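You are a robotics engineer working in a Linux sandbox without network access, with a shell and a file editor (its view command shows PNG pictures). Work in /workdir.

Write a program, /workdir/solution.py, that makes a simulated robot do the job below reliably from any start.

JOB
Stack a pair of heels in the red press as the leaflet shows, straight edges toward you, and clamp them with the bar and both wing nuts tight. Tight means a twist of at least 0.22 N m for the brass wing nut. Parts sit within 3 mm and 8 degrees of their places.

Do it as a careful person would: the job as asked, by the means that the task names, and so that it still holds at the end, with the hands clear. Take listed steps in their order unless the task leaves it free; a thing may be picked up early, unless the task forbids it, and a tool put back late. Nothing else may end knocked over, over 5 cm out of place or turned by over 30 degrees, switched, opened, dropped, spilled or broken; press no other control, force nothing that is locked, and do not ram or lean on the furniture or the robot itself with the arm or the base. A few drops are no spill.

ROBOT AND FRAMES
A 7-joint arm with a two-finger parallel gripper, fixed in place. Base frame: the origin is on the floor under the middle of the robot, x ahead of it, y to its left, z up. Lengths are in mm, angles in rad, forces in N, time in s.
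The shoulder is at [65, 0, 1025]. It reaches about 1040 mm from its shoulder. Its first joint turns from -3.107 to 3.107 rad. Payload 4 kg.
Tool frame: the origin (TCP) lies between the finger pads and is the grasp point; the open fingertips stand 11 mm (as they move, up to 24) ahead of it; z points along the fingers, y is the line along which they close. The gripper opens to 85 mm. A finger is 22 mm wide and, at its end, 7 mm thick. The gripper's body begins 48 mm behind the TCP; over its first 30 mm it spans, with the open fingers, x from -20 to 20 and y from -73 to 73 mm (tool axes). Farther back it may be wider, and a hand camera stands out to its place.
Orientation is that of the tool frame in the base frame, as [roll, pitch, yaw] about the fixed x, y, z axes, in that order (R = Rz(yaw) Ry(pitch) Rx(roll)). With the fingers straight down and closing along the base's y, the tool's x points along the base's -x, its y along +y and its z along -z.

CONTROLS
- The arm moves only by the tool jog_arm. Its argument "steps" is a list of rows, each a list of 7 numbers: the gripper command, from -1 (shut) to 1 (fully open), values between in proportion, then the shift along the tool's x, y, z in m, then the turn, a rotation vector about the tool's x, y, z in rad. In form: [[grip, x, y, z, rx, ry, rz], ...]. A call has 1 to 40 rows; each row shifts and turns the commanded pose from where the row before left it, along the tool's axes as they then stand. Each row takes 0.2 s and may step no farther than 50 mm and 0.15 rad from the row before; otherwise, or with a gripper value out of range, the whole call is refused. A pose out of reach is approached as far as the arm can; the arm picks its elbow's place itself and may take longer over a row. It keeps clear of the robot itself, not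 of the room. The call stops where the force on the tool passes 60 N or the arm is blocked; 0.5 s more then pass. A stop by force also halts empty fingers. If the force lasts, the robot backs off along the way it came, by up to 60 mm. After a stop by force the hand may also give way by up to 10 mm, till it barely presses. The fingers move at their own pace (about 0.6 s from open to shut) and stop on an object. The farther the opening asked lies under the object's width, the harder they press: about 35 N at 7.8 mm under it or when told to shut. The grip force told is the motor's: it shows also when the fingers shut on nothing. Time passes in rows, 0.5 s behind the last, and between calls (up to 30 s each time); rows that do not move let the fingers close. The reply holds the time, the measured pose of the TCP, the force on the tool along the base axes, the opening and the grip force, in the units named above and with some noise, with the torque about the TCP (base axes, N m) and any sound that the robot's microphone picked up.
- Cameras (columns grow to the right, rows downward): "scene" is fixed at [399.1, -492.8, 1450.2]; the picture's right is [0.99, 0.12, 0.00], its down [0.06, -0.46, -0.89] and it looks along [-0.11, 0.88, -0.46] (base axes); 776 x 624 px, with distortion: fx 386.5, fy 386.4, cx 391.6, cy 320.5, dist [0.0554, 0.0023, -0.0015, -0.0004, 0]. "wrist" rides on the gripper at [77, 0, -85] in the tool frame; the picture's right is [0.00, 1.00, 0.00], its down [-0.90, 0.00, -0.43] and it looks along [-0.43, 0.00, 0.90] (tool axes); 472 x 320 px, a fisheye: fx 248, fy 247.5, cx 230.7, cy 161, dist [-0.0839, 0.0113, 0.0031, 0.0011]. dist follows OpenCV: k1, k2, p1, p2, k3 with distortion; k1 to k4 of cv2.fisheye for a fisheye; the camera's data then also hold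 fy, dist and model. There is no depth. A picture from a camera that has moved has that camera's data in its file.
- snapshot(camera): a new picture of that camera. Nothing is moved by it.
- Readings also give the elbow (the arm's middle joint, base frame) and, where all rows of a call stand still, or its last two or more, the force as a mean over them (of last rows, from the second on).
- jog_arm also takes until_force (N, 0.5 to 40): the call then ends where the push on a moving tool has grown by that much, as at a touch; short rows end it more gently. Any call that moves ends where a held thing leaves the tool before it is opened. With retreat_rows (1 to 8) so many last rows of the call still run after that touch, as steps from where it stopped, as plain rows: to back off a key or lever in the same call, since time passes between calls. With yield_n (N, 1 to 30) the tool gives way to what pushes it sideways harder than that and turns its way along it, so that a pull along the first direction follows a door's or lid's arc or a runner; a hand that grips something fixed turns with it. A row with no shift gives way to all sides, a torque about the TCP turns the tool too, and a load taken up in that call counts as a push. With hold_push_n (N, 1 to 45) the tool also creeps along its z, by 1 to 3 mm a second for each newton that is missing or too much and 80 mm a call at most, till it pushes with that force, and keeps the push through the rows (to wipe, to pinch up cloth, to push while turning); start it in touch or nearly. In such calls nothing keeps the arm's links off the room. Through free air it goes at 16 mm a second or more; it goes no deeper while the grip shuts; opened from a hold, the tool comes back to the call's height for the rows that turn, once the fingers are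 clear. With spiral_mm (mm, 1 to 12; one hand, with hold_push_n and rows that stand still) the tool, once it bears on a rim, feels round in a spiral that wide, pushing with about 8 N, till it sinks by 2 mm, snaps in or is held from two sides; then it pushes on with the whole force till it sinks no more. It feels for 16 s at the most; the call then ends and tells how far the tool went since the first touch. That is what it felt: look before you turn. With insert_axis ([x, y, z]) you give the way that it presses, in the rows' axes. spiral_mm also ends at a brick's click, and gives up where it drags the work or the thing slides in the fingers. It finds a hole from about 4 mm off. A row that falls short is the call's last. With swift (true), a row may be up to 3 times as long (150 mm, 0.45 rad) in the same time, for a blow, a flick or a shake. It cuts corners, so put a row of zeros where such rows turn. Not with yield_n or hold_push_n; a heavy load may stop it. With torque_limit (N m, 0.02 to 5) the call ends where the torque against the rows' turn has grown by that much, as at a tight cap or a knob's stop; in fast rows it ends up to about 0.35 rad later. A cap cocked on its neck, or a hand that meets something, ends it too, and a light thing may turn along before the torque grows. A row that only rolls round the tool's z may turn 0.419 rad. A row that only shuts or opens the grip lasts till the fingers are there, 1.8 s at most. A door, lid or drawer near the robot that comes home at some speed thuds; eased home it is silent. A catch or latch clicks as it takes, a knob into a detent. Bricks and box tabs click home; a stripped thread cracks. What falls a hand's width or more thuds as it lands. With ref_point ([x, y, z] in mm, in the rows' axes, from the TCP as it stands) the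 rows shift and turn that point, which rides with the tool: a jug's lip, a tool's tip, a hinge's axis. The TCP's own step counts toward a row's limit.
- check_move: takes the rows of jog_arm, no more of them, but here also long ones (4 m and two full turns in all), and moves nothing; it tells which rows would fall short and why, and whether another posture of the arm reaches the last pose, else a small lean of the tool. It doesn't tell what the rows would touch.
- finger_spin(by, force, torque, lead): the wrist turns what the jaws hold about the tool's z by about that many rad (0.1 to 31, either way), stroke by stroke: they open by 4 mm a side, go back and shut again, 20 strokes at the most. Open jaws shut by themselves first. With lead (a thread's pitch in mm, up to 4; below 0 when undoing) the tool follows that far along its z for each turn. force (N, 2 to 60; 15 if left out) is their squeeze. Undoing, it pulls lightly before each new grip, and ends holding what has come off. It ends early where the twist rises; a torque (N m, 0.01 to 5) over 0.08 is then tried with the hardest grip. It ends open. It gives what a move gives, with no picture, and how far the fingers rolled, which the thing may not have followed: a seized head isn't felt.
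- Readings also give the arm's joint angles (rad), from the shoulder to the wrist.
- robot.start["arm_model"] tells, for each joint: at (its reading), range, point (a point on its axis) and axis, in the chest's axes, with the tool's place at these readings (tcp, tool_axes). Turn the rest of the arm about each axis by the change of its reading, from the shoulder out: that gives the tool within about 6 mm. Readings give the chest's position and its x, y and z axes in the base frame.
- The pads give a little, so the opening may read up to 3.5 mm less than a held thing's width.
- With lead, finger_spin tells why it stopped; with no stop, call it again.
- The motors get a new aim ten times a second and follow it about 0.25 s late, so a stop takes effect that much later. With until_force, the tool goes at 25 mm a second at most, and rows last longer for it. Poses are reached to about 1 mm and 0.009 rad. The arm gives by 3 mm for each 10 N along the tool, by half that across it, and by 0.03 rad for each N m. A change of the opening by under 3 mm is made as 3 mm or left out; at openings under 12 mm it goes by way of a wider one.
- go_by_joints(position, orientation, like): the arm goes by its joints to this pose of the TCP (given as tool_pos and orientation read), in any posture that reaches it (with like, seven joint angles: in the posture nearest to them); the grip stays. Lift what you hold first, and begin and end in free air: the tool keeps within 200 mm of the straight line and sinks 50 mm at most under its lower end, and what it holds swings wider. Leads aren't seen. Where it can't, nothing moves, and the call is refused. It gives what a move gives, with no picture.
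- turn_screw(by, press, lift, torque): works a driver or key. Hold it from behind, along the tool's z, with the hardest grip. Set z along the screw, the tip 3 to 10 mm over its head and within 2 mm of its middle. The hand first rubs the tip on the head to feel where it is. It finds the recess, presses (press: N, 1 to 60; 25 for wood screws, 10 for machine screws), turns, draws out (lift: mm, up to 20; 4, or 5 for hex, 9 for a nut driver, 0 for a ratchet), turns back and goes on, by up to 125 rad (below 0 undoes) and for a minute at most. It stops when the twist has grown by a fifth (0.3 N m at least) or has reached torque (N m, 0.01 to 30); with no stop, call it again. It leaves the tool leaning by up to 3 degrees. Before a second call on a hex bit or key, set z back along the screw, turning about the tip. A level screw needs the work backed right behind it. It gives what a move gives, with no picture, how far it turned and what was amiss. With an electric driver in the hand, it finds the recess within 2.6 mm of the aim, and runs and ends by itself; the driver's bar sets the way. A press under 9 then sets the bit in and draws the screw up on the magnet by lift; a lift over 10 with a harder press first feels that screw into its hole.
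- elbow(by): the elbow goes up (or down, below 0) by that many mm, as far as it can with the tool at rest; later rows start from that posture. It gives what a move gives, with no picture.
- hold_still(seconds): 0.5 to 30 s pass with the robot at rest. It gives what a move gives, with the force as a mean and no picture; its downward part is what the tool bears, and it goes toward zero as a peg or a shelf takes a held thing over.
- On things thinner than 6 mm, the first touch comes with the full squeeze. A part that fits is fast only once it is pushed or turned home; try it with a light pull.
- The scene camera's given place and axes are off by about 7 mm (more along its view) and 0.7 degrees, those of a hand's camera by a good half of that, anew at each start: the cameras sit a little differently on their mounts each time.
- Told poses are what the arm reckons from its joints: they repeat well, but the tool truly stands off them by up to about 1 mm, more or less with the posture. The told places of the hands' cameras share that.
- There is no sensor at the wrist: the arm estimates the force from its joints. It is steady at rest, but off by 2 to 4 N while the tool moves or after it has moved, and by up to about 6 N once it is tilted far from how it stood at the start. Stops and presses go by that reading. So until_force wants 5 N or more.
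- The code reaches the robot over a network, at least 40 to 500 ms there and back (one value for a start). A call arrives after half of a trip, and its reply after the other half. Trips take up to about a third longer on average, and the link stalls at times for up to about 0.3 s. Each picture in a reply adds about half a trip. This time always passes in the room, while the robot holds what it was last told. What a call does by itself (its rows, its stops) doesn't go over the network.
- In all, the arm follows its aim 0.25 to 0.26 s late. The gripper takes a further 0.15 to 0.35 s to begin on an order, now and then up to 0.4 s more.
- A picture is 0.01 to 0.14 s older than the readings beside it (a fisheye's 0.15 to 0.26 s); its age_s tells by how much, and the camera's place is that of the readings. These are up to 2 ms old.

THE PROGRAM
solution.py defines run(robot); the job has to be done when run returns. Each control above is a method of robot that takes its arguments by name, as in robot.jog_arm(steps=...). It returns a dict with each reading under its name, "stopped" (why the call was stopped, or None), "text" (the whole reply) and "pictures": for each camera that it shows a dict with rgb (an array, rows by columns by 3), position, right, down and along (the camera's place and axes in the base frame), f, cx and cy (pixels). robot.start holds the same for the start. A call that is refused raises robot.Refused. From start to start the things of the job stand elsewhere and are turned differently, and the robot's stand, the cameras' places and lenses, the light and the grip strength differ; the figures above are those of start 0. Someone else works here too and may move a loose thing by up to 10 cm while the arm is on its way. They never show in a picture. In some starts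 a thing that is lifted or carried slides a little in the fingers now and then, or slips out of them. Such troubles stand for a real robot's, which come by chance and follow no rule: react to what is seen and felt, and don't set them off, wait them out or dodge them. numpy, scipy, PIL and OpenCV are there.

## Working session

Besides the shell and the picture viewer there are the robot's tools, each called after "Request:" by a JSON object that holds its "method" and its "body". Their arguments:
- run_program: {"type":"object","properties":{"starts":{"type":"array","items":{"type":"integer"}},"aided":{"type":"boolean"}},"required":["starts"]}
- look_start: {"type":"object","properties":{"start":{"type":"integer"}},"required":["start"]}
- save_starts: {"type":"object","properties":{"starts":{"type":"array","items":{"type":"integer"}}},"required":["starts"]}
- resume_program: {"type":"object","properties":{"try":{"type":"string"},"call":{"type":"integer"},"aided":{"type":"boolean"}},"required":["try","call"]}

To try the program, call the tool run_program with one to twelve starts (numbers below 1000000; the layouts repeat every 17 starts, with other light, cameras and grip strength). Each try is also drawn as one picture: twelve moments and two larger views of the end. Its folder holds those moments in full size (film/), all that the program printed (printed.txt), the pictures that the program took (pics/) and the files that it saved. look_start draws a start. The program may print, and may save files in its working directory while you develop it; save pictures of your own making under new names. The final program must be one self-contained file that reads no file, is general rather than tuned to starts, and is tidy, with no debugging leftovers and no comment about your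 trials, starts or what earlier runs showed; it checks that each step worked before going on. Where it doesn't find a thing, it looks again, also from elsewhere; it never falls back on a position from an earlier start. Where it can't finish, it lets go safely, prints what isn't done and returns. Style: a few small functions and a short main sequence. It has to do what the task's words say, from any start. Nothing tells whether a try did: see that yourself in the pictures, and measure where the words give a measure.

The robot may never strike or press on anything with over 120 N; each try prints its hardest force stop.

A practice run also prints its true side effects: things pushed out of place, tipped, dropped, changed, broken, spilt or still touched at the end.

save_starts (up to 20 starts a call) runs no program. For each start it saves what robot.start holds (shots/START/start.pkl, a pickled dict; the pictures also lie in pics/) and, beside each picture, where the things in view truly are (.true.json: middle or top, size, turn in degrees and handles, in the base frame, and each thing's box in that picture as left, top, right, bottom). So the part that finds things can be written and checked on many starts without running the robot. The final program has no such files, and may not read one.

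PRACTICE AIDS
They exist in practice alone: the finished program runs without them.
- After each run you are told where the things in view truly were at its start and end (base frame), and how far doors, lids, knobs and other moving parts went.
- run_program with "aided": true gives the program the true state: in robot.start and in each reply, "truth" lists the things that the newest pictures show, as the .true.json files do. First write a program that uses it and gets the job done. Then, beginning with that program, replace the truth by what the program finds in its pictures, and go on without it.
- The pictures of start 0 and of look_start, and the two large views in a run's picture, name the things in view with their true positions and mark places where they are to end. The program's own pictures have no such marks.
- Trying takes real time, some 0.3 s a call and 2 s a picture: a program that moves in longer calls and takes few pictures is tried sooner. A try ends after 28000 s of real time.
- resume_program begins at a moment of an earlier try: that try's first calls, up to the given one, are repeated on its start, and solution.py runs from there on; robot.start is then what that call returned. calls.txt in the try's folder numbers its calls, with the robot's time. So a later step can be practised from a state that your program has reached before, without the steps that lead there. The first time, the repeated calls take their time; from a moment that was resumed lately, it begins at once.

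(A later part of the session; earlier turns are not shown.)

```bash
cd /workdir/dev && cat src/a_geom.py src/b_view.py src/c_model.py
```

```text
"""Stack a pair of heels in the red press and clamp them with the bar and the two wing nuts.

Lengths are in mm and angles in rad. A pose is a 4 x 4 matrix, in the base frame unless named
otherwise. The press frame lies on the plate, x along the pins and y away from the robot.
"""
from dataclasses import dataclass, replace
from itertools import product

import cv2
import numpy as np
from scipy import ndimage
from scipy.optimize import least_squares
from scipy.spatial import ConvexHull
from scipy.spatial.transform import Rotation

PI = np.pi
inv = np.linalg.inv


class Trouble(Exception):
    """A step did not work out."""


# ---------------------------------------------------------------- poses

def pose(x=0.0, y=0.0, z=0.0, rx=0.0, ry=0.0, rz=0.0):
    T = np.eye(4)
    T[:3, :3] = Rotation.from_euler("xyz", [rx, ry, rz]).as_matrix()
    T[:3, 3] = x, y, z
    return T


def carry(T, points):
    return np.asarray(points, float) @ T[:3, :3].T + T[:3, 3]


def raised(T, by):
    return pose(z=by) @ T


def wrap(angle):
    return (angle + PI) % (2 * PI) - PI


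def heading(T):
    """The turn about the vertical, read from the y axis."""
    return np.arctan2(-T[0, 1], T[1, 1])


def apart(A, B):
    """The horizontal distance of two poses."""
    return np.hypot(*(A - B)[:2, 3])


def downward(yaw=0.0, lean=0.0):
    """Fingers down and closing along y, the camera toward -x; a lean above 0 lifts the camera."""
    return pose(rz=yaw) @ pose(ry=PI + lean)


# ---------------------------------------------------------------- pictures

class View:
    """A picture with its camera. `mount` corrects the told pose of the camera."""

    def __init__(self, picture, offset=0.0, mount=np.eye(4)):
        self.lens = picture
        self.rgb = ndimage.gaussian_filter(picture["rgb"].astype(np.float32), (0.5, 0.5, 0))
        self.told = np.eye(4)
        axes = np.transpose([picture["right"], picture["down"], picture["along"]])
        self.told[:3, :3] = Rotation.from_matrix(axes).as_matrix()
        self.told[:3, 3] = np.asarray(picture["position"]) - offset
        self.pose = self.told @ mount

    def project(self, points):
        lens, k = self.lens, self.lens["dist"]
        x, y, z = np.moveaxis(carry(inv(self.pose), points), -1, 0)
        if lens["model"] == "fisheye":
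            radius = np.hypot(x, y) + 1e-9
            angle = np.minimum(np.arctan2(radius, z), 1.5)
            scale = angle * np.polyval([*k[3::-1], 1], angle ** 2) / radius
        else:
            z = np.maximum(z, 1e-3)
            scale = np.polyval([k[1], k[0], 1], np.minimum((x * x + y * y) / z ** 2, 4)) / z
        return np.stack([lens["f"] * x * scale + lens["cx"], lens["fy"] * y * scale + lens["cy"]], -1)

    def sample(self, pixels):
        at = [pixels[..., 1], pixels[..., 0]]
        return np.stack([ndimage.map_coordinates(self.rgb[..., c], at, order=1, mode="nearest")
                         for c in range(3)], -1)

    def shows(self, pixels, past_fingers=False):
        """Which pixels lie in the picture and, if asked, clear of the open fingers."""
        rows, columns = self.rgb.shape[:2]
        u, v = pixels[..., 0], pixels[..., 1]
        good = (u > 2) & (u < columns - 3) & (v > 2) & (v < rows - 3)
        if self.lens["model"] == "fisheye":
            good &= np.hypot(u - self.lens["cx"], v - self.lens["cy"]) < 0.93 * self.lens["f"]
            if past_fingers:
                good &= (v < 0.58 * rows) | ((abs(u - self.lens["cx"]) < 0.12 * columns) & (v < 0.88 * rows))
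        return good

    def flatten(self, frame, half, step):
        """The picture laid onto the xy plane of a frame, the part that it covers, and the cells' places."""
        x, y = np.meshgrid(*(np.arange(-h, h + step / 2, step) for h in half))
        points = carry(frame, np.dstack([x, y, 0 * x]))
        pixels = self.project(points)
        return self.sample(pixels), self.shows(pixels, past_fingers=True), points


@dataclass
class Edges:
    """Points on a thing's edges with their outward normals, in the thing's frame.

    `step` is the change of colour on crossing outward (zero: any). `depth` is the height of the
    wall under the point, whose foot makes the outline wherever that wall faces the camera.
    """
    points: np.ndarray
    normals: np.ndarray
    step: np.ndarray
    depth: np.ndarray

    def __add__(self, other):
        return Edges(*(np.concatenate(pair) for pair in zip(vars(self).values(), vars(other).values())))

    def where(self, keep):
        return Edges(*(values[keep] for values in vars(self).values()))

    def seen(self, view, T):
        """The outline's points in the thing's frame, their pixels and their normals in the picture."""
        eye = (inv(T) @ view.pose)[:3, 3]
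        facing = np.sum((eye - self.points) * self.normals, 1) > 0
        points = self.points - np.outer(facing * self.depth, [0, 0, 1])
        pixels = view.project(carry(T, points))
        along = view.project(carry(T, points + 0.2 * np.cross([0, 0, 1], self.normals))) - pixels
        across = along[:, ::-1] * [-1, 1]
        return points, pixels, across / np.linalg.norm(across, axis=1, keepdims=True)


class Solid:
    """A thing of one colour made of convex pieces, seen by its silhouette and by the rim of its bore."""

    def __init__(self, pieces, bore, step):
        self.pieces, self.bore = pieces, bore
        self.points, self.step = np.vstack(pieces), np.array([step], float)

    def seen(self, view, T):
        hulls = [ConvexHull(view.project(carry(T, piece))) for piece in self.pieces]
        points, normals = [], []
        for piece, hull in zip(self.pieces, hulls):
            for (a, b), line in zip(piece[hull.simplices], hull.equations):
                count = int(np.linalg.norm(b - a) / 1.5) + 1
                points += [a + (b - a) * (i + 0.5) / count for i in range(count)]
                normals += [line[:2]] * count
        pixels = view.project(carry(T, points))
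        outside = np.min([(pixels @ h.equations[:, :2].T + h.equations[:, 2]).max(1) for h in hulls], 0) > -0.1
        outline = np.array(points)[outside], pixels[outside], np.array(normals)[outside]
        eye = (inv(T) @ view.pose)[:3, 3]
        if eye[2] < np.hypot(*eye[:2]):
            return outline
        points, pixels, normals = self.bore.seen(view, T)
        return [np.vstack(pair) for pair in zip(outline, (points, pixels, -normals))]


def rim(corners, z=0.0, step=(0, 0, 0), depth=0.0, spacing=3.0, most=50):
    """The edges of a polygon whose corners run counter-clockwise."""
    points, normals = [], []
    for a, b in zip(corners, np.roll(corners, -1, 0)):
        side = np.subtract(b, a)
        count = np.clip(round(np.hypot(*side) / spacing), 1, most)
        points += [[*(a + side * (i + 0.5) / count), z] for i in range(count)]
        normals += [np.array([side[1], -side[0], 0]) / np.hypot(*side)] * count
    return Edges(np.array(points), np.array(normals), np.tile(step, (len(points), 1)).astype(float),
                 np.full(len(points), float(depth)))


def contrast(change, step):
    """How well changes of colour match the steps that are expected."""
    return np.where(step.any(-1), np.sum(change * step, -1), np.linalg.norm(change, axis=-1) / 1.7)


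def match(view, edges, T, reach):
    """Look up to `reach` pixels across each edge: the points, the pixels found and the normals."""
    points, pixels, normals = edges.seen(view, T)
    offsets = np.arange(-reach - 0.75, reach + 0.8, 0.25)
    colours = view.sample(pixels[:, None] + offsets[:, None] * normals[:, None])
    strength = contrast(colours[:, 4:] - colours[:, :-4], edges.step[:, None])
    strength, offsets = ndimage.gaussian_filter1d(strength, 1.5, axis=1), offsets[2:-2]
    peak = (strength[:, 1:-1] >= strength[:, :-2]) & (strength[:, 1:-1] > strength[:, 2:])
    merit = peak * strength[:, 1:-1] * np.exp(-0.5 * (offsets[1:-1] / reach) ** 2)
    best = merit.argmax(1) + 1
    before, top, after = (strength[np.arange(len(best)), best + i] for i in (-1, 0, 1))
    shift = offsets[best] + 0.125 * (before - after) / np.minimum(before - 2 * top + after, -1e-6)
    good = (merit.max(1) > 1.5) & view.shows(pixels)
    return points[good], (pixels + shift[:, None] * normals)[good], normals[good]


def misfit(view, T, points, pixels, normals):
    return np.sum((view.project(carry(T, points)) - pixels) * normals, 1)


def softened(errors, usual):
    """Errors with those far beyond the usual size cut down."""
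    return np.sign(errors) * usual * np.sqrt(np.log1p((errors / usual) ** 2))


def refine(view, edges, T, slack, reaches=(4, 2, 1.5)):
    """Fit a pose to a picture; `slack` is how far each of its six numbers may be off.

    Returns the pose and the share of the edges in view that agree with it.
    """
    slack, scaled = np.asarray(slack, float), np.zeros(6)
    for reach in reaches:
        found = match(view, edges, T @ pose(*scaled * slack), reach)
        scaled = least_squares(
            lambda s: np.r_[softened(misfit(view, T @ pose(*s * slack), *found), 0.25 * reach), s],
            scaled, xtol=1e-3, ftol=1e-3).x
    T = T @ pose(*scaled * slack)
    in_view = view.shows(edges.seen(view, T)[1]).sum()
    return T, np.sum(abs(misfit(view, T, *found)) < 0.7) / max(in_view, len(edges.points) / 2)



# ---------------------------------------------------------------- the things

PLATE, LIFT, BAR, HUB = 12.0, 8.0, 12.0, 8.5      # thicknesses, and the radius of a nut's hub
HEEL_X, STUD_X = 39.0, 96.0                       # where heels and studs stand on the plate
PIN_TOP, STUD_TOP = 31.0, 52.0
LAYERS = {"cream": 30.0, "orange": 28.5, "brown": 27.0, "black": 25.5}   # radii, lowest lift first
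WING = np.array([(7, 2.8), (11.7, 2.8), (18.9, 11), (18.9, 18.3), (16.6, 20.8), (11.5, 20.6), (6.8, 10)])
STOCK = [*LAYERS, *LAYERS, "bar", "nut", "nut"]
TENT = [(0, 0), (96, 265), (193, 0)]              # a standing leaflet, seen from its side

# Colours against the bench top, as logarithms: brightness, red over green, green over blue.
COLOURS = {"bench": (0, 0, 0), "shade": (-0.3, 0, 0), "press": (-0.33, 0.64, 0.03),
           "cream": (0.3, 0.09, 0.22), "orange": (-0.2, 0.45, 0.54), "brown": (-0.55, 0.33, 0.17),
           "black": (-0.83, 0, -0.04), "bar": (0.28, -0.04, -0.04), "nut": (-0.15, 0.19, 0.72)}
BRIGHTER, GREENER, BLUER = np.full(3, 1 / 3), np.array([0, 1.0, 0]), np.array([-0.7, 0, 0.7])


def box(x, y):
    return np.array([(x, -y), (x, y), (-x, y), (-x, -y)], float)


def circle(x, y, radius, count=12):
    angles = PI / 6 + np.arange(count) * 2 * PI / count
    return np.c_[x + radius * np.cos(angles), y + radius * np.sin(angles)]


def heel(radius, grown=0.0):
    """The outline of a lift: the origin between its holes, the straight edge toward -y."""
    angles, corner = np.linspace(0, PI, 25), 0.936 * radius + grown
    back = np.c_[np.cos(angles), np.sin(angles)] * (radius + grown) + [0, 2]
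    return np.vstack([back, [(-corner, -27 - grown), (corner, -27 - grown)]])


def prism(outline, low, high):
    return np.array([(*corner, z) for corner in outline for z in (low, high)])


def join(edges):
    return sum(edges[1:], edges[0])


@dataclass
class Model:
    """A kind of part: the outlines that it may show from above, points on its hull, and its edges."""
    outlines: list
    body: np.ndarray
    edges: object


def flat_part(outline, thickness, hole_x, hole_radius):
    holes = [rim(circle(x, 0, hole_radius), thickness, BRIGHTER) for x in (-hole_x, hole_x)]
    sides = rim(outline, thickness, depth=thickness, spacing=4, most=14)
    return Model([outline], prism([*outline, *sides.points[:, :2]], 0, thickness), join([sides, *holes]))


def wing_nut():
    """Its frame stands under the hub, z up the bore and x along the wings."""
    wings = [prism(WING * [side, 1], -1.6, 1.6)[:, [0, 2, 1]] for side in (-1, 1)]
    solid = Solid([prism(circle(0, 0, HUB - 0.2, 16), 0, 10), *wings], rim(circle(0, 0, 4.2, 16), 10), BLUER)
    half = np.vstack([(HUB, 0), WING[1:]]) - [0, 10]
    quarter = np.array([(19, 2), (9, 3), (4, HUB)])
    upright = np.vstack([quarter, quarter[::-1] * [-1, 1], -quarter, quarter[::-1] * [1, -1]])
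    return Model([np.vstack([half * [1, -1], -half[::-1]]), upright], solid.points, solid)


MODELS = {**{kind: flat_part(heel(radius), LIFT, 13, 2.4) for kind, radius in LAYERS.items()},
          "bar": flat_part(box(113, 17), BAR, STUD_X, 4.6), "nut": wing_nut()}
LYING = pose(y=10, z=HUB, rx=PI / 2)              # a nut on its side, over a place on the bench
PLATE_EDGES = join([rim(box(124.9, 49.9), -2.2, GREENER, 7, spacing=6)]
                   + [rim(circle(x, y, 5.1, 6), 3.1, -GREENER, spacing=2) for x, y in box(111, 37)])
EMPTY_PRESS = join([PLATE_EDGES] + [rim(heel(30, 1.7 + side) + [x, 0], 0, -side * GREENER, spacing=5)
                                    for x in (-HEEL_X, HEEL_X) for side in (-1, 1)])
PRESS_BODIES = ([prism(box(125, 50), -PLATE, 0)] + [prism(circle(x, y, 6, 6), 0, 4) for x, y in box(111, 37)]
                + [prism(box(15, 2) + [side * HEEL_X, 0], 0, PIN_TOP) for side in (-1, 1)]
                + [prism(circle(side * STUD_X, 0, 4.5, 6), 0, STUD_TOP) for side in (-1, 1)])
```

```bash
cd /workdir/dev && cat src/d_hand.py src/e_press.py
```

```text
# ---------------------------------------------------------------- the arm

SHOULDER = np.array([60.0, 0, 1025])
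UPPER_ARM, FOREARM, WRIST = 421.0, 314.0, 310.0
CAMERA = np.array([76.6, 0, -85])


def fingertip(gap):
    """How far the fingertips stand ahead of the TCP."""
    return np.interp(gap, [0, 21, 38, 51, 60, 70, 85], [24.2, 24.4, 22.8, 20.9, 18.9, 16.2, 11.1])


def hand_points(gap):
    """Points on the fingers, the gripper's body and the camera, in the tool frame."""
    tip, side = fingertip(gap), gap / 2
    fingers = [(tip, 11, side), (tip, 11, side + 7), (tip - 18, 11, side + 10), (tip - 40, 14, side + 26),
               (-48, 20, max(side + 31, 62)), (-78, 20, 66)]
    points = [(x * wide, y * out, z) for z, wide, out in fingers for x in np.linspace(-1, 1, 5) for y in (-1, 1)]
    return np.vstack([points, prism(circle(0, 0, 40), -78, -140), prism(circle(0, 0, 50), -160, -WRIST),
                      prism(box(22, 28), 8, -25) + CAMERA])


def bearing(T):
    return np.arctan2(T[1, 3] - SHOULDER[1], T[0, 3] - SHOULDER[0])


def posture(T):
    """The joint angles that give a pose with the elbow straight up."""
    x, y, z = carry(T, [0, 0, -WRIST]) - SHOULDER
    bend = np.arccos(np.clip((x * x + y * y + z * z - UPPER_ARM ** 2 - FOREARM ** 2)
                             / (2 * UPPER_ARM * FOREARM), -1, 1))
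    rise = np.arctan2(np.hypot(x, y), z) - np.arctan2(FOREARM * np.sin(bend), UPPER_ARM + FOREARM * np.cos(bend))
    R = (inv(pose(ry=rise + bend, rz=np.arctan2(y, x))) @ T)[:3, :3]
    return np.array([np.arctan2(y, x), rise, 0, bend, -np.arctan2(R[1, 2], R[0, 2]),
                     np.arccos(np.clip(R[2, 2], -1, 1)), -np.arctan2(-R[2, 1], R[2, 0])])


def in_reach(T, spare=0.0):
    """Whether the arm reaches a pose, with so many rad to spare in its joints."""
    joints = posture(T)
    return 0.45 + spare < joints[3] < 2.42 - spare and joints[5] < 1.95 and abs(joints[6]) < 2.7 - spare


def looking_at(point, distance, yaw, lean=0.0):
    """The tool pose that has a point in the open upper part of the hand camera's picture."""
    T = downward(yaw, lean)
    T[:3, 3] = point - carry(T, CAMERA + distance * np.array([-0.2, 0, 0.98]))
    return T


def between(start, goal, turn, pace):
    """Evenly spaced poses up to a goal, turning about the vertical by `turn`."""
    tilts = [Rotation.from_matrix((pose(rz=-heading(T)) @ T)[:3, :3]) for T in (start, goal)]
    tilt, shift = (tilts[0].inv() * tilts[1]).as_rotvec(), (goal - start)[:3, 3]
    count = int(max(np.linalg.norm(shift) / pace, (abs(turn) + np.linalg.norm(tilt)) / 0.14)) + 1
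    poses = []
    for s in np.arange(1, count + 1) / count:
        T = pose(*start[:3, 3] + s * shift, rz=heading(start) + s * turn)
        T[:3, :3] = T[:3, :3] @ (tilts[0] * Rotation.from_rotvec(s * tilt)).as_matrix()
        poses.append(T)
    return poses


class Hand:
    """The robot's tool. `aim` is the commanded pose and `pose` the measured one.

    `load` is the part that it holds, posed in the tool frame, and `taken_at` where it took it.
    """

    def __init__(self, robot):
        self.robot, self.mount, self.load, self.taken_at = robot, np.eye(4), None, None
        self.read(robot.start)
        self.opening = min(self.gap, 85.0)
        self.offset = robot.start["pictures"]["wrist"]["position"] - carry(self.pose, CAMERA)

    def read(self, reply):
        self.reply, self.gap = reply, reply["finger_gap"]
        self.aim = self.pose = pose(*reply["tool_pos"], *reply["orientation"])

    def look(self):
        self.follow([self.aim] * 2)
        return View(self.robot.snapshot(camera="wrist")["pictures"]["wrist"], self.offset, self.mount)

    def path(self, goals, pace):
        """Poses from the aim through goals, turning the way round that the last joint allows."""
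        poses = [self.aim]
        for goal in goals:
            turn = wrap(heading(goal) - heading(poses[-1]))
            leg = between(poses[-1], goal, turn, pace)
            last_joint = np.unwrap([self.reply["joint angles"][6]] + [posture(T)[6] for T in poses + leg])
            if abs(last_joint[-1]) > PI and abs(turn) > 0.3:
                leg = between(poses[-1], goal, turn - 2 * PI * np.sign(turn), pace)
            poses += leg + [goal]
        return poses[1:-1]

    def rows(self, poses):
        steps = [inv(A) @ B for A, B in zip([self.aim, *poses], poses)]
        return [np.r_[self.opening / 42.5 - 1, S[:3, 3] / 1000,
                      Rotation.from_matrix(S[:3, :3]).as_rotvec()].tolist() for S in steps]

    def follow(self, poses, **options):
        """Runs through poses; tells why the arm stopped short, if it did."""
        for i in range(0, len(poses), 40):
            part = poses[i:i + 40]
            self.read(self.robot.jog_arm(steps=self.rows(part), **options))
            if self.reply["stopped"]:
                return self.reply["stopped"]
            if np.linalg.norm((self.pose - part[-1])[:3, 3]) < 6:
                self.aim = part[-1]
        return None

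    def go(self, *goals, pace=40):
        stopped = self.follow(self.path(goals, pace))
        if stopped or np.linalg.norm((self.pose - goals[-1])[:3, 3]) > 6:
            raise Trouble(f"the arm did not get there ({stopped or 'out of reach'})")

    def feel(self, goal, force=6, pace=2):
        """Moves gently toward a goal; true if it touched something on the way."""
        return bool(self.follow(self.path([goal], pace), until_force=force))

    def grip(self, opening):
        self.opening = float(np.clip(opening, 0, 85))
        self.follow([self.aim])

    def unwind(self, goal):
        """Goes to a pose high over the bench and brings the elbow back up."""
        try:
            self.read(self.robot.go_by_joints(
                position=goal[:3, 3].tolist(), like=posture(goal).tolist(),
                orientation=Rotation.from_matrix(goal[:3, :3]).as_euler("xyz").tolist()))
        except self.robot.Refused:
            pass
        self.go(goal)

# ---------------------------------------------------------------- finding the press

def stencil(outline, step, margin):
    """A kernel that gives the mean inside an outline less the mean of a band around it."""
    size = int((np.hypot(*outline.T).max() + margin) / step) + 2
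    inside = np.zeros((2 * size + 1,) * 2, np.uint8)
    cv2.fillPoly(inside, [np.round((outline / step + size) * 16).astype(np.int32)], 1, shift=4)
    band = (ndimage.distance_transform_edt(1 - inside) * step <= margin) & (inside == 0)
    return (inside / inside.sum() - band / band.sum()).astype(np.float32)


def spots(likeness, outlines, points, margin, turns, least):
    """Where one of some outlines fits a map of likeness: (score, pose) pairs, the best first."""
    step, likeness = np.linalg.norm(points[0, 1] - points[0, 0]), likeness.astype(np.float32)
    scores = np.max([[cv2.filter2D(likeness, -1, stencil(outline @ pose(rz=turn)[:2, :2].T, step, margin),
                                   borderType=cv2.BORDER_CONSTANT) for turn in turns] for outline in outlines], 0)
    best, zero = scores.max(0), np.arctan2(*(points[0, 1] - points[0, 0])[1::-1])
    peaks = np.argwhere((best == ndimage.maximum_filter(best, int(30 / step))) & (best > least))
    found = [(best[i, j], pose(*points[i, j], rz=zero + turns[scores[:, i, j].argmax()])) for i, j in peaks]
    return sorted(found, key=lambda spot: -spot[0])


def red_plates(view, heights):
    """Red rectangles of the plate's size in a picture, turned to face the robot."""
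    found = []
    for z in heights:
        rgb, seen, points = view.flatten(pose(400, 0, z), (600, 900), 6)
        red, green, blue = np.moveaxis(np.log(rgb + 4), -1, 0)
        likeness = np.clip((red - green - 1.5 * abs(green - blue) - 0.15) / 0.25, 0, 1) * seen
        found += spots(likeness, [box(125, 50)], points, 20, np.arange(0, PI, PI / 36), 0.35)
    found = [T for _, T in sorted(found, key=lambda spot: -spot[0])]
    return [T @ pose(rz=PI * (np.cos(heading(T) + PI / 2 - bearing(T)) < 0)) for T in found]


def see_press(view, guesses):
    """The pose of the empty press, if one of the guesses holds."""
    for guess in guesses:
        T, _ = refine(view, PLATE_EDGES, guess, [10, 10, 15, 0, 0, 0.1], (9, 6, 3))
        for turn in (0, PI):
            press, share = refine(view, EMPTY_PRESS, T @ pose(rz=turn), [3, 3, 5, 0, 0, 0.03])
            if share > 0.65:
                return press
    return None


def find_press(hand):
    """Looks from above at whatever might be the press, and then all round."""
    pictures = hand.robot.start["pictures"]
    level = 750.0     # a first guess of a workbench's height
    leads = [T[:3, 3] for name in ("scene", "wrist")
             for T in red_plates(View(pictures[name]), [level])[:2]]
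    leads += [SHOULDER + [520 * np.cos(a), 520 * np.sin(a), level - SHOULDER[2]] for a in (0.7, 0, -0.7, 1.4)]
    for lead in leads:
        goal = looking_at([*lead[:2], level], 400, bearing(pose(*lead)) + PI, 0.2)
        if in_reach(goal):
            hand.unwind(goal)
            view = hand.look()
            press = see_press(view, red_plates(view, level + np.arange(-80, 81, 20))[:4])
            if press is not None:
                return press
    raise Trouble("the red press was not found")


def fit_mount(sightings, press):
    """The correction of the hand camera, and the press's pose, that agree best with all pictures."""
    doubt = np.array([4, 4, 6, 0.007, 0.007, 0.007, 30, 30, 30, 0.1])

    def errors(scaled):
        x = scaled * doubt
        for view, _ in sightings:
            view.pose = view.told @ pose(*x[:6])
        T = press @ pose(*x[6:9], rz=x[9])
        return np.concatenate([3 * scaled, *(misfit(view, T, *found) for view, found in sightings)])

    x = least_squares(errors, np.zeros(10)).x * doubt
    return pose(*x[:6]), press @ pose(*x[6:9], rz=x[9])


def calibrate(hand, press):
    """Looks at the press from all sides to learn how the hand camera sits; gives the press's pose."""
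    sightings = []
    for x, distance, turn, lean in ((0, 330, 0, 0.3), (-70, 210, 0, 0.45), (70, 210, 0, 0), (40, 190, -1.2, 0),
                                    (0, 210, -2.3, 0), (0, 230, -1.2, 0.4), (0, 230, 1.2, 0.4),
                                    (0, 210, 2.3, 0), (-40, 190, 1.2, 0)):
        goal = looking_at(carry(press, [x, 0, 0]), distance, bearing(press) + PI + turn, lean)
        if in_reach(goal):
            hand.go(goal)
            view = hand.look()
            seen = see_press(view, [press])
            if seen is not None:
                found = match(view, EMPTY_PRESS, seen, 1.5)
                sightings.append((view, [values[abs(misfit(view, seen, *found)) < 0.8] for values in found]))
                hand.mount, press = fit_mount(sightings, press)
    if len(sightings) < 4:
        raise Trouble("the press is not seen well enough")
    return press
```

```bash
cd /workdir/dev && cat src/f_bench.py
```

```text
# ---------------------------------------------------------------- what lies on the bench

@dataclass(eq=False)
class Part:
    """`share` tells how much of its outline was found in the picture."""
    kind: str
    pose: np.ndarray
    share: float = 1.0

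    @property
    def corners(self):
        return carry(self.pose, MODELS[self.kind].body)

    @property
    def middle(self):
        return carry(self.pose, [0, 0, MODELS[self.kind].body[:, 2].max() / 2])

    @property
    def on_its_side(self):
        return self.kind == "nut" and self.pose[2, 2] < 0.7

    @property
    def place(self):
        """The frame that it rests on."""
        if self.kind != "nut":
            return self.pose
        middle = carry(self.pose, [0, 0, 10 * self.on_its_side])
        return pose(*middle[:2], self.corners[:, 2].min(), rz=np.arctan2(self.pose[1, 0], self.pose[0, 0]))


def likenesses(rgb, grey):
    """For each name of COLOURS, how likely each cell is to show it."""
    red, green, blue = np.moveaxis(np.log((rgb + 4) / (grey + 4)), -1, 0)
    tones = np.dstack([(red + green + blue) / 3, red - green, green - blue])
    doubt = np.array([np.sum(((tones - colour) / [0.2, 0.12, 0.12]) ** 2, -1) for colour in COLOURS.values()])
    odds = np.exp(doubt.min(0) - doubt)
    return dict(zip(COLOURS, odds / odds.sum(0)))


def fits(view, kind, guesses, slack, **options):
    """Parts fitted to a picture from each of some guesses, the best first."""
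    parts = [Part(kind, *refine(view, MODELS[kind].edges, guess, slack(guess), **options)) for guess in guesses]
    return sorted(parts, key=lambda part: -part.share)


def resting(guess):
    """How far the pose of a part that rests on the bench may be off."""
    return [4, 0.2, 4, 0.01, 0.15, 0.1] if guess[2, 2] < 0.7 else [4, 4, 0.2, 0, 0, 0.15]


def askew(guess):
    return [5, 5, 6, 0.2, 0.2, 0.15]


def lying_at(place):
    """A nut on its side lies level or has rolled onto one of its wings."""
    return [place @ LYING @ pose(rz=roll) for roll in (0, -0.37, 0.37)]


def postures(part):
    return [Part(part.kind, T) for T in (lying_at(part.place) if part.on_its_side else [part.pose])]


def guesses_at(kind, spot):
    """The poses that a part may have whose outline shows at a spot."""
    under = spot @ pose(z=-LIFT)
    if kind == "bar":
        return [under @ pose(x) for x in range(-24, 25, 8)]
    places = [under @ pose(rz=turn) for turn in (0, 0.3, -0.3, PI)]
    return [T for place in places for T in (place, *lying_at(place))] if kind == "nut" else places


def fit_fallen(view, kind, spot):
    """The fit of a part that may lie on or lean against something."""
    ray, floor = (view.pose - spot)[:3, 3], spot[2, 3] - LIFT
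    tilts = [(0, 0)] if kind == "nut" else [(0, 0), (0.45, 0), (-0.45, 0), (0, 0.45), (0, -0.45)]
    guesses = [guess for height, (rx, ry) in product((0, 12, 30, 52), tilts)
               for guess in guesses_at(kind, pose(*ray * height / ray[2]) @ spot @ pose(rx=rx, ry=ry))]
    rough = [part.pose for part in fits(view, kind, guesses, askew, reaches=(7, 3)) if part.pose[2, 3] > floor - 8]
    part = fits(view, kind, rough[:8] or [spot], askew)[0]
    return replace(part, pose=pose(*ray * max(0, floor - part.corners[:, 2].min()) / ray[2]) @ part.pose)


def distance(points, corners):
    """About how far the nearest of some points lies outside a convex body."""
    faces = ConvexHull(corners).equations
    return (points @ faces[:, :3].T + faces[:, 3]).max(1).min()


class Bench:
    """The press and what lies or stands round it.

    `frame` is the press frame, let down to the bench. Parts of the `fallen` kinds may lie anywhere and anyhow.
    """
    MIDDLE, HALF, CELL = (-55, 50), (410, 275), 2.5      # the stretch of bench that is searched

    def __init__(self, press):
        self.press, self.frame = press, raised(press, -PLATE)
        self.loose, self.placed, self.fallen = [], [], set()
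        self.columns = self.MIDDLE[0] + np.arange(-self.HALF[0], self.HALF[0] + 1, self.CELL)
        self.paper_from, self.leaflets = np.full(len(self.columns), np.inf), []

    def local(self, T):
        return (inv(self.frame) @ T)[:3, 3]

    def bears(self, part):
        """Whether a part lies flat on the bench."""
        return self.local(part.place)[2] < 3 and part.place[2, 2] > 0.998

    def room(self, points, but=None):
        """How far some points stay from everything on the bench, up to 40."""
        unseen = prism(box(100, self.HALF[1]) + self.MIDDLE - [self.HALF[0] + 100, 0], -PLATE, 50)
        bodies = [carry(self.press, body) for body in [*PRESS_BODIES, unseen]] + self.leaflets
        bodies += [part.corners for part in self.loose + self.placed if part is not but]
        near = [points[np.all((body.min(0) - 40 < points) & (points < body.max(0) + 40), 1)] for body in bodies]
        return min([40 if points[:, 2].min() > self.frame[2, 3] - 2.5 else 0]
                   + [distance(some, body) for some, body in zip(near, bodies) if len(some)])

    def colours(self, view):
        """A picture as maps of the bench: the likenesses, the cells beside the plate, and the cells' places."""
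        rgb, seen, points = view.flatten(self.frame @ pose(*self.MIDDLE, LIFT), self.HALF, self.CELL)
        x, y, _ = np.moveaxis(carry(inv(self.frame), points), -1, 0)
        ray = view.pose[:3, 3] - points
        seen &= ray[..., 2] > 0.62 * np.linalg.norm(ray, axis=-1)
        bare = (abs(x) > 124) | (abs(y) > 49)
        maps = likenesses(rgb, np.median(rgb[seen & bare & (y < 175)], 0))
        return {name: likeness * seen for name, likeness in maps.items()}, bare, points

    def see_leaflets(self, view):
        """The leaflets stand behind the press like tents; finds their front feet."""
        maps, _, points = self.colours(view)
        y = carry(inv(self.frame), points)[..., 1]
        white = ndimage.binary_closing((maps["bar"] > 0.6) & (y > 120) & (self.columns < 320), np.ones((5, 5)))
        paper = ndimage.binary_opening(white, np.ones((4, 12)))
        self.paper_from = np.minimum(self.paper_from, np.where(paper, y, np.inf).min(0))
        feet = self.paper_from < ndimage.minimum_filter1d(self.paper_from, 49) + 8
        runs, count = ndimage.label(ndimage.binary_dilation(feet, np.ones(25)))
        self.leaflets = []
        for foot in (feet & (runs == run + 1) for run in range(count)):
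            if foot.sum() > 20:
                line = np.polyfit(self.columns[foot], self.paper_from[foot], 1)
                self.leaflets.append(carry(self.frame, [(x, np.polyval(line, x) + y, z)
                                                        for x in self.columns[foot][[0, -1]] for y, z in TENT]))

    def explains(self, view, kind, point):
        """Whether what shows at a point is a part that is in the press already, or a print on a leaflet."""
        ray = np.linspace(point, view.pose[:3, 3], 100)
        return (any(np.linalg.norm(ray - part.middle, axis=1).min() < 14 for part in self.placed if part.kind == kind)
                or any(distance(ray, leaflet) < -12 for leaflet in self.leaflets))

    def sight(self, view):
        """The loose parts that a picture shows."""
        maps, bare, points = self.colours(view)
        for kind, model in MODELS.items():
            turns = np.arange(0, PI, PI / 45) if kind == "bar" else np.arange(0, 2 * PI, PI / 12)
            found = spots(maps[kind] * (bare | (kind in self.fallen)), model.outlines, points, 8, turns, 0.3)
            for spot in [spot for _, spot in found if not self.explains(view, kind, spot[:3, 3])][:4]:
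                part = fits(view, kind, guesses_at(kind, spot), resting)[0]
                if kind in self.fallen and part.share < 0.85:
                    other = fit_fallen(view, kind, spot)
                    part = other if other.share > part.share + 0.1 else part
                if part.share > 0.6 and not self.explains(view, kind, part.middle):
                    yield part

    def refit(self, view, part):
        guesses = [posture.pose for posture in postures(part)]
        return fits(view, part.kind, guesses, resting if self.bears(part) else askew)[0]

    def add(self, part):
        """Enters a part that was seen, in the stead of what was thought to lie there."""
        self.loose = [old for old in self.loose
                      if np.hypot(*(old.middle - part.middle)[:2]) > 22 and not old.kind == part.kind == "bar"] + [part]

    def take_stock(self, sightings):
        """Enters the surest of some sightings as the loose parts; true if all parts are accounted for."""
        self.loose = []
        for part in sorted(sightings, key=lambda part: part.share):
            self.add(part)
        wanted = {kind: STOCK.count(kind) - sum(part.kind == kind for part in self.placed) for kind in MODELS}
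        self.loose = [part for kind in MODELS
                      for part in [part for part in self.loose[::-1] if part.kind == kind][:wanted[kind]]]
        return sum(part.share > 0.7 for part in self.loose) == sum(wanted.values())


# ---------------------------------------------------------------- getting about

def route(bench, start, goal, height):
    """Up, away from the leaflets, round with the fingers down, across, and down to a goal."""
    def high(T):
        return raised(T, max(0, height - bench.local(T)[2]))

    def in_front(T):
        return pose(*bench.frame[:3, 1] * min(0, 80 - bench.local(T)[1])) @ T

    start, end = high(start), high(goal)
    if abs(wrap(heading(start) - heading(end))) < 0.2:
        return [start, *([in_front(start), in_front(end)] if apart(start, end) > 40 else []), end, goal]
    x, y, z = bench.local(in_front(start))
    turns = [[pose(*carry(bench.frame, [x * s, y * s, z])) @ downward(heading(T)) for T in (start, end)]
             for s in np.linspace(1, 0, 6)]
    turn = next((turn for turn in turns if all(map(in_reach, turn))), turns[-1])
    return [start, in_front(start), *turn, in_front(end), end, goal]


def travel(hand, bench, goal):
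    """Goes to a pose; a load is carried no higher than it needs to be."""
    points = np.vstack([hand_points(hand.gap), *([hand.load.corners] if hand.load else [])])
    for height in (60, 80, 100, 125) if hand.load else [125]:
        ways = route(bench, hand.aim, goal, height)
        swept = hand.path(ways[:-1], 8)[len(hand.path(ways[:1], 8)):]
        if bench.room(np.vstack([carry(T, points) for T in swept + ways[:1]])) > 10:
            break
    hand.go(*(T for T, last in zip(ways, [hand.aim] + ways) if T is goal or not np.allclose(T, last)))


def survey(hand, bench):
    """Looks over the bench afresh from above, and from further places while a part is missing."""
    hand.opening, sightings = 85, []
    home = looking_at(bench.frame[:3, 3], 360, heading(bench.frame) - PI / 2, 0.2)
    for i, (x, y) in enumerate([(-190, -90), (-190, 100), (170, 100), (170, -90), (0, -170), (310, -140),
                                (310, 200), (0, 120), (-280, 200), (-360, -100)]):
        goal = looking_at(carry(bench.frame, [x, y, 0]), 360, heading(bench.frame) - PI / 2, 0.2)
        travel(hand, bench, next(filter(in_reach, between(home, goal, 0, 15)[::-1]), home))
        view = hand.look()
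        if i in (1, 2):
            bench.see_leaflets(view)
        sightings += bench.sight(view)
        if bench.take_stock(sightings) and i >= 3:
            break


def withdraw(hand, bench):
    """Goes high over the press, with the elbow up."""
    home = looking_at(carry(bench.frame, [0, -40, 0]), 330, bearing(bench.frame) + PI, 0.2)
    travel(hand, bench, home)
    hand.unwind(home)
```

```bash
cd /workdir/dev && cat src/g_handle.py
```

```text
# ---------------------------------------------------------------- taking and putting down

@dataclass
class Grasp:
    """A way to hold a part. The pads meet it round `at`, in the frame that the part rests on."""
    at: tuple
    yaw: float
    width: float
    lean: float = 0.0
    height: float = 1.0      # of the fingers' lowest corner
    play: float = 10.0       # how much wider the jaws come down
    follow: float = 0.0      # the share of a lying nut's roll that the hand takes on

    def tool(self, part, up=0.0):
        T = pose(ry=-self.follow * part.pose[2, 0]) @ downward(self.yaw, self.lean)
        T[:2, 3] = self.at - carry(T, [-np.clip(14 * self.lean, -7, 7), 0, fingertip(self.width) - 4])[:2]
        T[2, 3] = self.height + up - carry(T, hand_points(self.width))[:, 2].min()
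        return part.place @ T


BY_WING_TIPS = Grasp((0, -7), PI / 2, 38, height=-0.5, play=7, follow=0.55)
BY_HUB = Grasp((0, 0), 0, 2 * HUB, height=2.5)


def square_grasp(kind, yaw):
    """The grasp with which a lift or the bar goes into the press."""
    if kind == "bar":
        return Grasp((-9 * np.cos(yaw), 0), yaw, 34, height=2)
    return Grasp((0, (LAYERS[kind] - 25) / 2), yaw, LAYERS[kind] + 29)


def wanted_grasps(part, side):
    """The grasps that get a part on its way to one side of the press."""
    if part.kind == "nut":
        return [BY_WING_TIPS] if part.on_its_side else [BY_HUB, replace(BY_HUB, yaw=PI)]
    yaws = (0, PI) if part.kind == "bar" else [PI * (side > 0)]
    return [replace(square_grasp(part.kind, yaw), play=play) for play in (10, 6) for yaw in yaws]


def any_grasps(part):
    """All the grasps that will do to move a part, the surest first."""
    if part.kind == "bar":
        grasps = [Grasp((0, 0), 0, 34, height=2)]
    elif part.kind == "nut" and part.on_its_side:
        grasps = [replace(BY_WING_TIPS, at=(0, -4.5)), Grasp((0, 0), 0, 20)]
    elif part.kind == "nut":
        grasps = [BY_HUB, Grasp((0, 0), PI / 2, 38, height=6)]
    else:
        radius = LAYERS[part.kind]
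        corner = np.hypot(0.936 * radius, 29)
        grasps = [square_grasp(part.kind, 0), Grasp((0, -2), PI / 2, 2 * radius)]
        for side in (-1, 1):
            way = np.array([side * 0.936 * radius, -29]) / corner
            grasps += [Grasp([0, 2] + way * (corner - radius) / 2, np.arctan2(way[0], -way[1]), corner + radius)]
    return [replace(grasp, yaw=grasp.yaw + turn, lean=lean, play=play)
            for lean, play, grasp, turn in product((0, 0.3, -0.3, 0.55, 0.8, 1.0), (10, 5), grasps, (0, PI))]


def workable(bench, grasp, part, but, spare=0.0):
    """Whether the arm reaches a grasp and the hand finds room there."""
    T = grasp.tool(part)
    points = [carry(grasp.tool(part, up), hand_points(grasp.width + grasp.play)) for up in (0, 12)]
    return in_reach(T, spare) and in_reach(raised(T, 110), spare) and bench.room(np.vstack(points), but) > 1.5


def look_again(hand, bench, part):
    """Fits a part anew from close by; false if it is not there."""
    seen = bench.refit(hand.look(), part)
    note("near", part.kind, seen.share, six(inv(part.pose) @ seen.pose))
    if seen.share > 0.4:
        part.pose = seen.pose
    return seen.share > 0.4


def close_in(hand, bench, part, grasp):
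    """Comes down over a part, looking at it on the way; false if things no longer lie as planned."""
    hand.opening = grasp.width + grasp.play
    travel(hand, bench, raised(grasp.tool(part), 105))
    view = hand.look()
    bench.loose.remove(part)
    for seen in sorted([*bench.sight(view), bench.refit(view, part)], key=lambda seen: seen.share):
        if seen.share > (0.5 if apart(seen.place, part.place) < 20 else 0.7):
            bench.add(seen)
    same = [seen for seen in bench.loose if seen.kind == part.kind and apart(seen.place, part.place) < 20
            and seen.on_its_side == part.on_its_side]
    if not same:
        note("not there", part.kind)
        if len(bench.loose + bench.placed) < len(STOCK):
            survey(hand, bench)
        return False
    turn = wrap(heading(same[0].place) - heading(part.place))
    either_way = part.kind in ("bar", "nut") and not part.on_its_side
    part.pose = same[0].pose @ pose(rz=PI * (either_way and abs(turn) > PI / 2))
    bench.loose[bench.loose.index(same[0])] = part
    if not workable(bench, grasp, part, part):
        note("not workable", part.kind, six(inv(bench.frame) @ part.pose))
        return False
    travel(hand, bench, raised(grasp.tool(part), 105))
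    hand.go(grasp.tool(part, 30))
    return look_again(hand, bench, part)


def take(hand, bench, part, grasp):
    """Picks a part up; false if it has to be planned anew."""
    if not close_in(hand, bench, part, grasp):
        return False
    goal, roll = grasp.tool(part), part.pose[2, 0]
    hand.go(grasp.tool(part, 20))
    touched = hand.feel(grasp.tool(part, -14 * bench.bears(part)), pace=3)
    level = carry(inv(part.place) @ hand.pose, hand_points(hand.gap))[:, 2].min() + 0.3 if touched else 0.0
    if level > 4:
        raise Trouble(f"the fingers did not come down beside the {part.kind} part")
    hand.go(grasp.tool(part, level))
    if grasp.follow and not (look_again(hand, bench, part) and abs(part.pose[2, 0] - roll) < 0.17):
        note("rolled on")
        return False
    hand.grip(0)
    note("took", part.kind, "level", level, "gap", hand.gap, grasp.width, "at", six(inv(bench.frame) @ part.pose).round(), hand.reply["t"])
    bench.loose.remove(part)
    if abs(hand.gap - grasp.width) > 4.5:
        hand.grip(grasp.width + grasp.play)
        raise Trouble(f"the {part.kind} part is not in the fingers")
    hand.load, hand.taken_at = Part(part.kind, inv(hand.pose) @ raised(part.pose, level)), hand.pose
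    hand.load.pose[1, 3] = (inv(goal) @ part.pose)[1, 3]
    return True


def let_go(hand, by=12):
    """Opens the jaws by so much and rises; gives the part as it was left."""
    part = Part(hand.load.kind, hand.pose @ hand.load.pose)
    hand.load = None
    hand.grip(hand.gap + by)
    hand.go(raised(hand.aim, 45))
    return part


def touch_down(hand, goal):
    """Lowers the load till it bears; it may have slid in the fingers, but not by much."""
    hand.feel(raised(goal, -10), force=5)
    if hand.pose[2, 3] > goal[2, 3] + 8:
        raise Trouble(f"something lies where the {hand.load.kind} part was to go")


def put_down(hand, bench, goal):
    travel(hand, bench, raised(goal, 20))
    touch_down(hand, goal)
    bench.loose.append(let_go(hand))


def free_places(bench, near):
    """Places on the bench, the nearest to a pose first."""
    xs, ys = np.arange(-240, 241, 30), np.arange(-170, 111, 35)
    return sorted((bench.frame @ pose(x, y) for x, y in product(xs, ys)), key=lambda place: apart(place, near))


def shift(hand, bench, part, wanted):
    """Moves a part to where the wanted grasp can be had; false if it cannot be taken."""
    here = part.place
    for grasp in (grasp for grasp in any_grasps(part) if workable(bench, grasp, part, part)):
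        for place, turn in product(free_places(bench, here), sorted(np.arange(-PI, PI, PI / 6), key=abs)):
            moved = Part(part.kind, pose(*place[:3, 3], rz=heading(here) + turn) @ inv(here) @ part.pose)
            if (bench.room(moved.corners, part) > 25 and workable(bench, replace(grasp, play=18), moved, part, 0.1)
                    and all(workable(bench, replace(wanted, play=25), lying, part, 0.3) for lying in postures(moved))):
                note("shift", part.kind, "yaw", grasp.yaw, "w", grasp.width, "lean", grasp.lean, bench.local(here)[:2], bench.local(place)[:2], turn)
                if take(hand, bench, part, grasp):
                    put_down(hand, bench, moved.place @ inv(part.place) @ hand.taken_at)
                return True
    return False


def nudge(hand, bench, part):
    """Pushes a part that cannot be taken out into the open with the shut fingers; false if there is no way."""
    middle, ways = np.r_[part.middle[:2], max(part.corners[:, 2].min(), bench.frame[2, 3])], []
    for yaw, turn, up in product(np.arange(0, 2 * PI, PI / 8), (PI / 2, -PI / 2, 0, PI), (2, 14)):
        way = np.array([np.cos(yaw), np.sin(yaw), 0])
        behind = middle + way * (((part.corners - middle) @ way).min() - 14)
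        start, end = (pose(*behind + way * s + [0, 0, up + fingertip(0)]) @ downward(yaw + turn) for s in (0, 55))
        fingers = np.vstack([carry(pose(*way * s) @ start, hand_points(0)) for s in range(0, 56, 11)])
        swept = np.vstack([part.corners + way * s + [0, 0, 4] for s in range(9, 46, 9)])
        if (middle[2] + up < part.corners[:, 2].max() - 3 and in_reach(start) and in_reach(end)
                and np.all(abs(bench.local(end)[:2] - [0, -25]) < [300, 150])
                and bench.room(fingers, part) > 1.5 and bench.room(swept, part) > -2):
            ways.append((bench.room(part.corners + way * 45 + [0, 0, 4], part) - up, start, end))
    if not ways:
        return False
    _, start, end = max(ways, key=lambda way: way[0])
    note("nudge", part.kind, six(inv(bench.frame) @ part.pose), six(inv(bench.frame) @ start), bench.local(end))
    hand.opening = 0
    travel(hand, bench, raised(start, 25))
    if not hand.feel(start, pace=3):
        hand.feel(end, force=10, pace=4)
    survey(hand, bench)
    return True


def fetch(hand, bench, kind, side):
    """Takes a part of a kind with a wanted grasp, moving it first if need be. Fallen parts go first."""
    bench.fallen &= {kind}
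    for _ in range(10):
        parts = sorted((part for part in bench.loose if part.kind == kind),
                       key=lambda part: (bench.bears(part), part.on_its_side, apart(part.pose, bench.frame)))
        parts = [part for part in parts if not bench.bears(part)] or parts
        plan = next(((part, grasp) for part in parts for grasp in wanted_grasps(part, side)
                     if bench.bears(part) and workable(bench, grasp, part, part)), None)
        if plan and take(hand, bench, *plan):
            return
        if not (plan or any(shift(hand, bench, part, wanted_grasps(part, side)[0]) for part in parts)
                or any(nudge(hand, bench, part) for part in parts)):
            break
    raise Trouble(f"no {kind} part was found that can be taken")


# ---------------------------------------------------------------- into the press

def see_plate(view, bench, side):
    """The press's pose by one end of its plate."""
    edges = PLATE_EDGES.where(side * PLATE_EDGES.points[:, 0] > 20)
    press, share = refine(view, edges, bench.press, [2, 2, 1, 0.002, 0.002, 0.005])
    if share < 0.4:
        raise Trouble("the press is not seen well")
    return press


def see_load(hand, view):
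    """Fits the load anew: it may have slid in the fingers, and rubber squashes between them."""
    load, edges = hand.load, MODELS[hand.load.kind].edges
    if load.kind != "nut":
        x, y, _ = carry(load.pose, edges.points).T
        edges = edges.where((x > -45) & ((abs(x) > 15) | (abs(y) < 12)))
        edges = replace(edges, points=edges.points * [1, min(1, hand.gap / square_grasp(load.kind, 0).width), 1])
    T, share = refine(view, edges, hand.pose @ load.pose, [3, 1, 0.7, 0.02, 0.03, 0.05])
    slid = max((refine(view, edges, hand.pose @ pose(x, 0, z) @ load.pose, [4, 1, 3, 0.02, 0.05, 0.05])
                for x in range(-9, 10, 3) for z in (0, 4)), key=lambda found: found[1])
    note(" load", share, slid[1], six(inv(hand.pose @ load.pose) @ T)[:3], six(inv(hand.pose @ load.pose) @ slid[0]))
    T, share = slid if slid[1] > share + 0.2 else (T, share)
    if share < 0.45:
        raise Trouble(f"the {load.kind} part is not seen well in the fingers")
    return inv(hand.pose) @ T


def line_up(hand, bench, seat, height):
    """Brings the load right over its seat (press frame) by looking at both; gives the seat's pose."""
    held, target, lag = hand.load.pose, bench.press @ seat, np.zeros(2)
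    travel(hand, bench, raised(target, height + 25 - seat[2, 3]) @ inv(held))
    for clearance in (14, 6, 6, 6, 6):
        goal = pose(*lag) @ raised(target, height + clearance - seat[2, 3]) @ inv(held)
        hand.go(raised(goal, 4), goal)
        view, lag = hand.look(), (goal - hand.pose)[:2, 3]
        target = see_plate(view, bench, np.sign(bench.local(view.pose)[0])) @ seat
        held = see_load(hand, view)
        off = inv(target) @ hand.pose @ held
        note(" line_up", "off", six(off), "lag", lag)
        if clearance < 10 and np.hypot(*off[:2, 3]) < 0.6 and abs(heading(off)) < 0.015:
            break
    hand.load.pose = held
    return target


def turned_to(hand, seat, side):
    """A seat, half a turn round if need be, in which the load has the camera standing out to one side."""
    return seat @ pose(rz=PI * round(heading(downward(PI * (side > 0)) @ hand.load.pose) / PI))


def fell_home(bench, kind, seat, above):
    """Whether a part that left the fingers has landed on its seat."""
    for part in bench.loose:
        off = inv(bench.press @ seat) @ part.pose
        if part.kind == kind and np.hypot(*off[:2, 3]) < 2.5 and -5 < off[2, 3] < above and off[2, 2] > 0.99:
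            if kind == "nut" or abs(off[0, 1]) < 0.08 and (kind == "bar" or off[0, 0] > 0):
                bench.loose.remove(part)
                bench.placed.append(part)
                return True
    return False


def stack(hand, bench, kind, side):
    """Slides a lift down its two pins, or the bar down the studs."""
    seat, top = pose(side * HEEL_X, 0, [*LAYERS, "bar"].index(kind) * LIFT), PIN_TOP
    if kind == "bar":
        seat[0, 3], top = 0, STUD_TOP
    if fell_home(bench, kind, seat, 3):
        return
    fetch(hand, bench, kind, side)
    for _ in range(2):
        target = line_up(hand, bench, turned_to(hand, seat, side), top)
        hand.feel(raised(hand.aim, seat[2, 3] - top - 14), force=10)
        if (inv(target) @ hand.pose @ hand.load.pose)[2, 3] > top - seat[2, 3] - 4:
            hand.follow([hand.aim] * 2, hold_push_n=10, spiral_mm=4)
            note("spiral", hand.reply["text"][:300])
        off = inv(target) @ hand.pose @ hand.load.pose
        note("down", kind, side, six(off), hand.reply["wrist_force"], hand.reply["t"])
        if abs(off[2, 3]) < 4.5:
            bench.placed.append(let_go(hand))
            return
    raise Trouble(f"the {kind} part did not slide down to its seat")
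```

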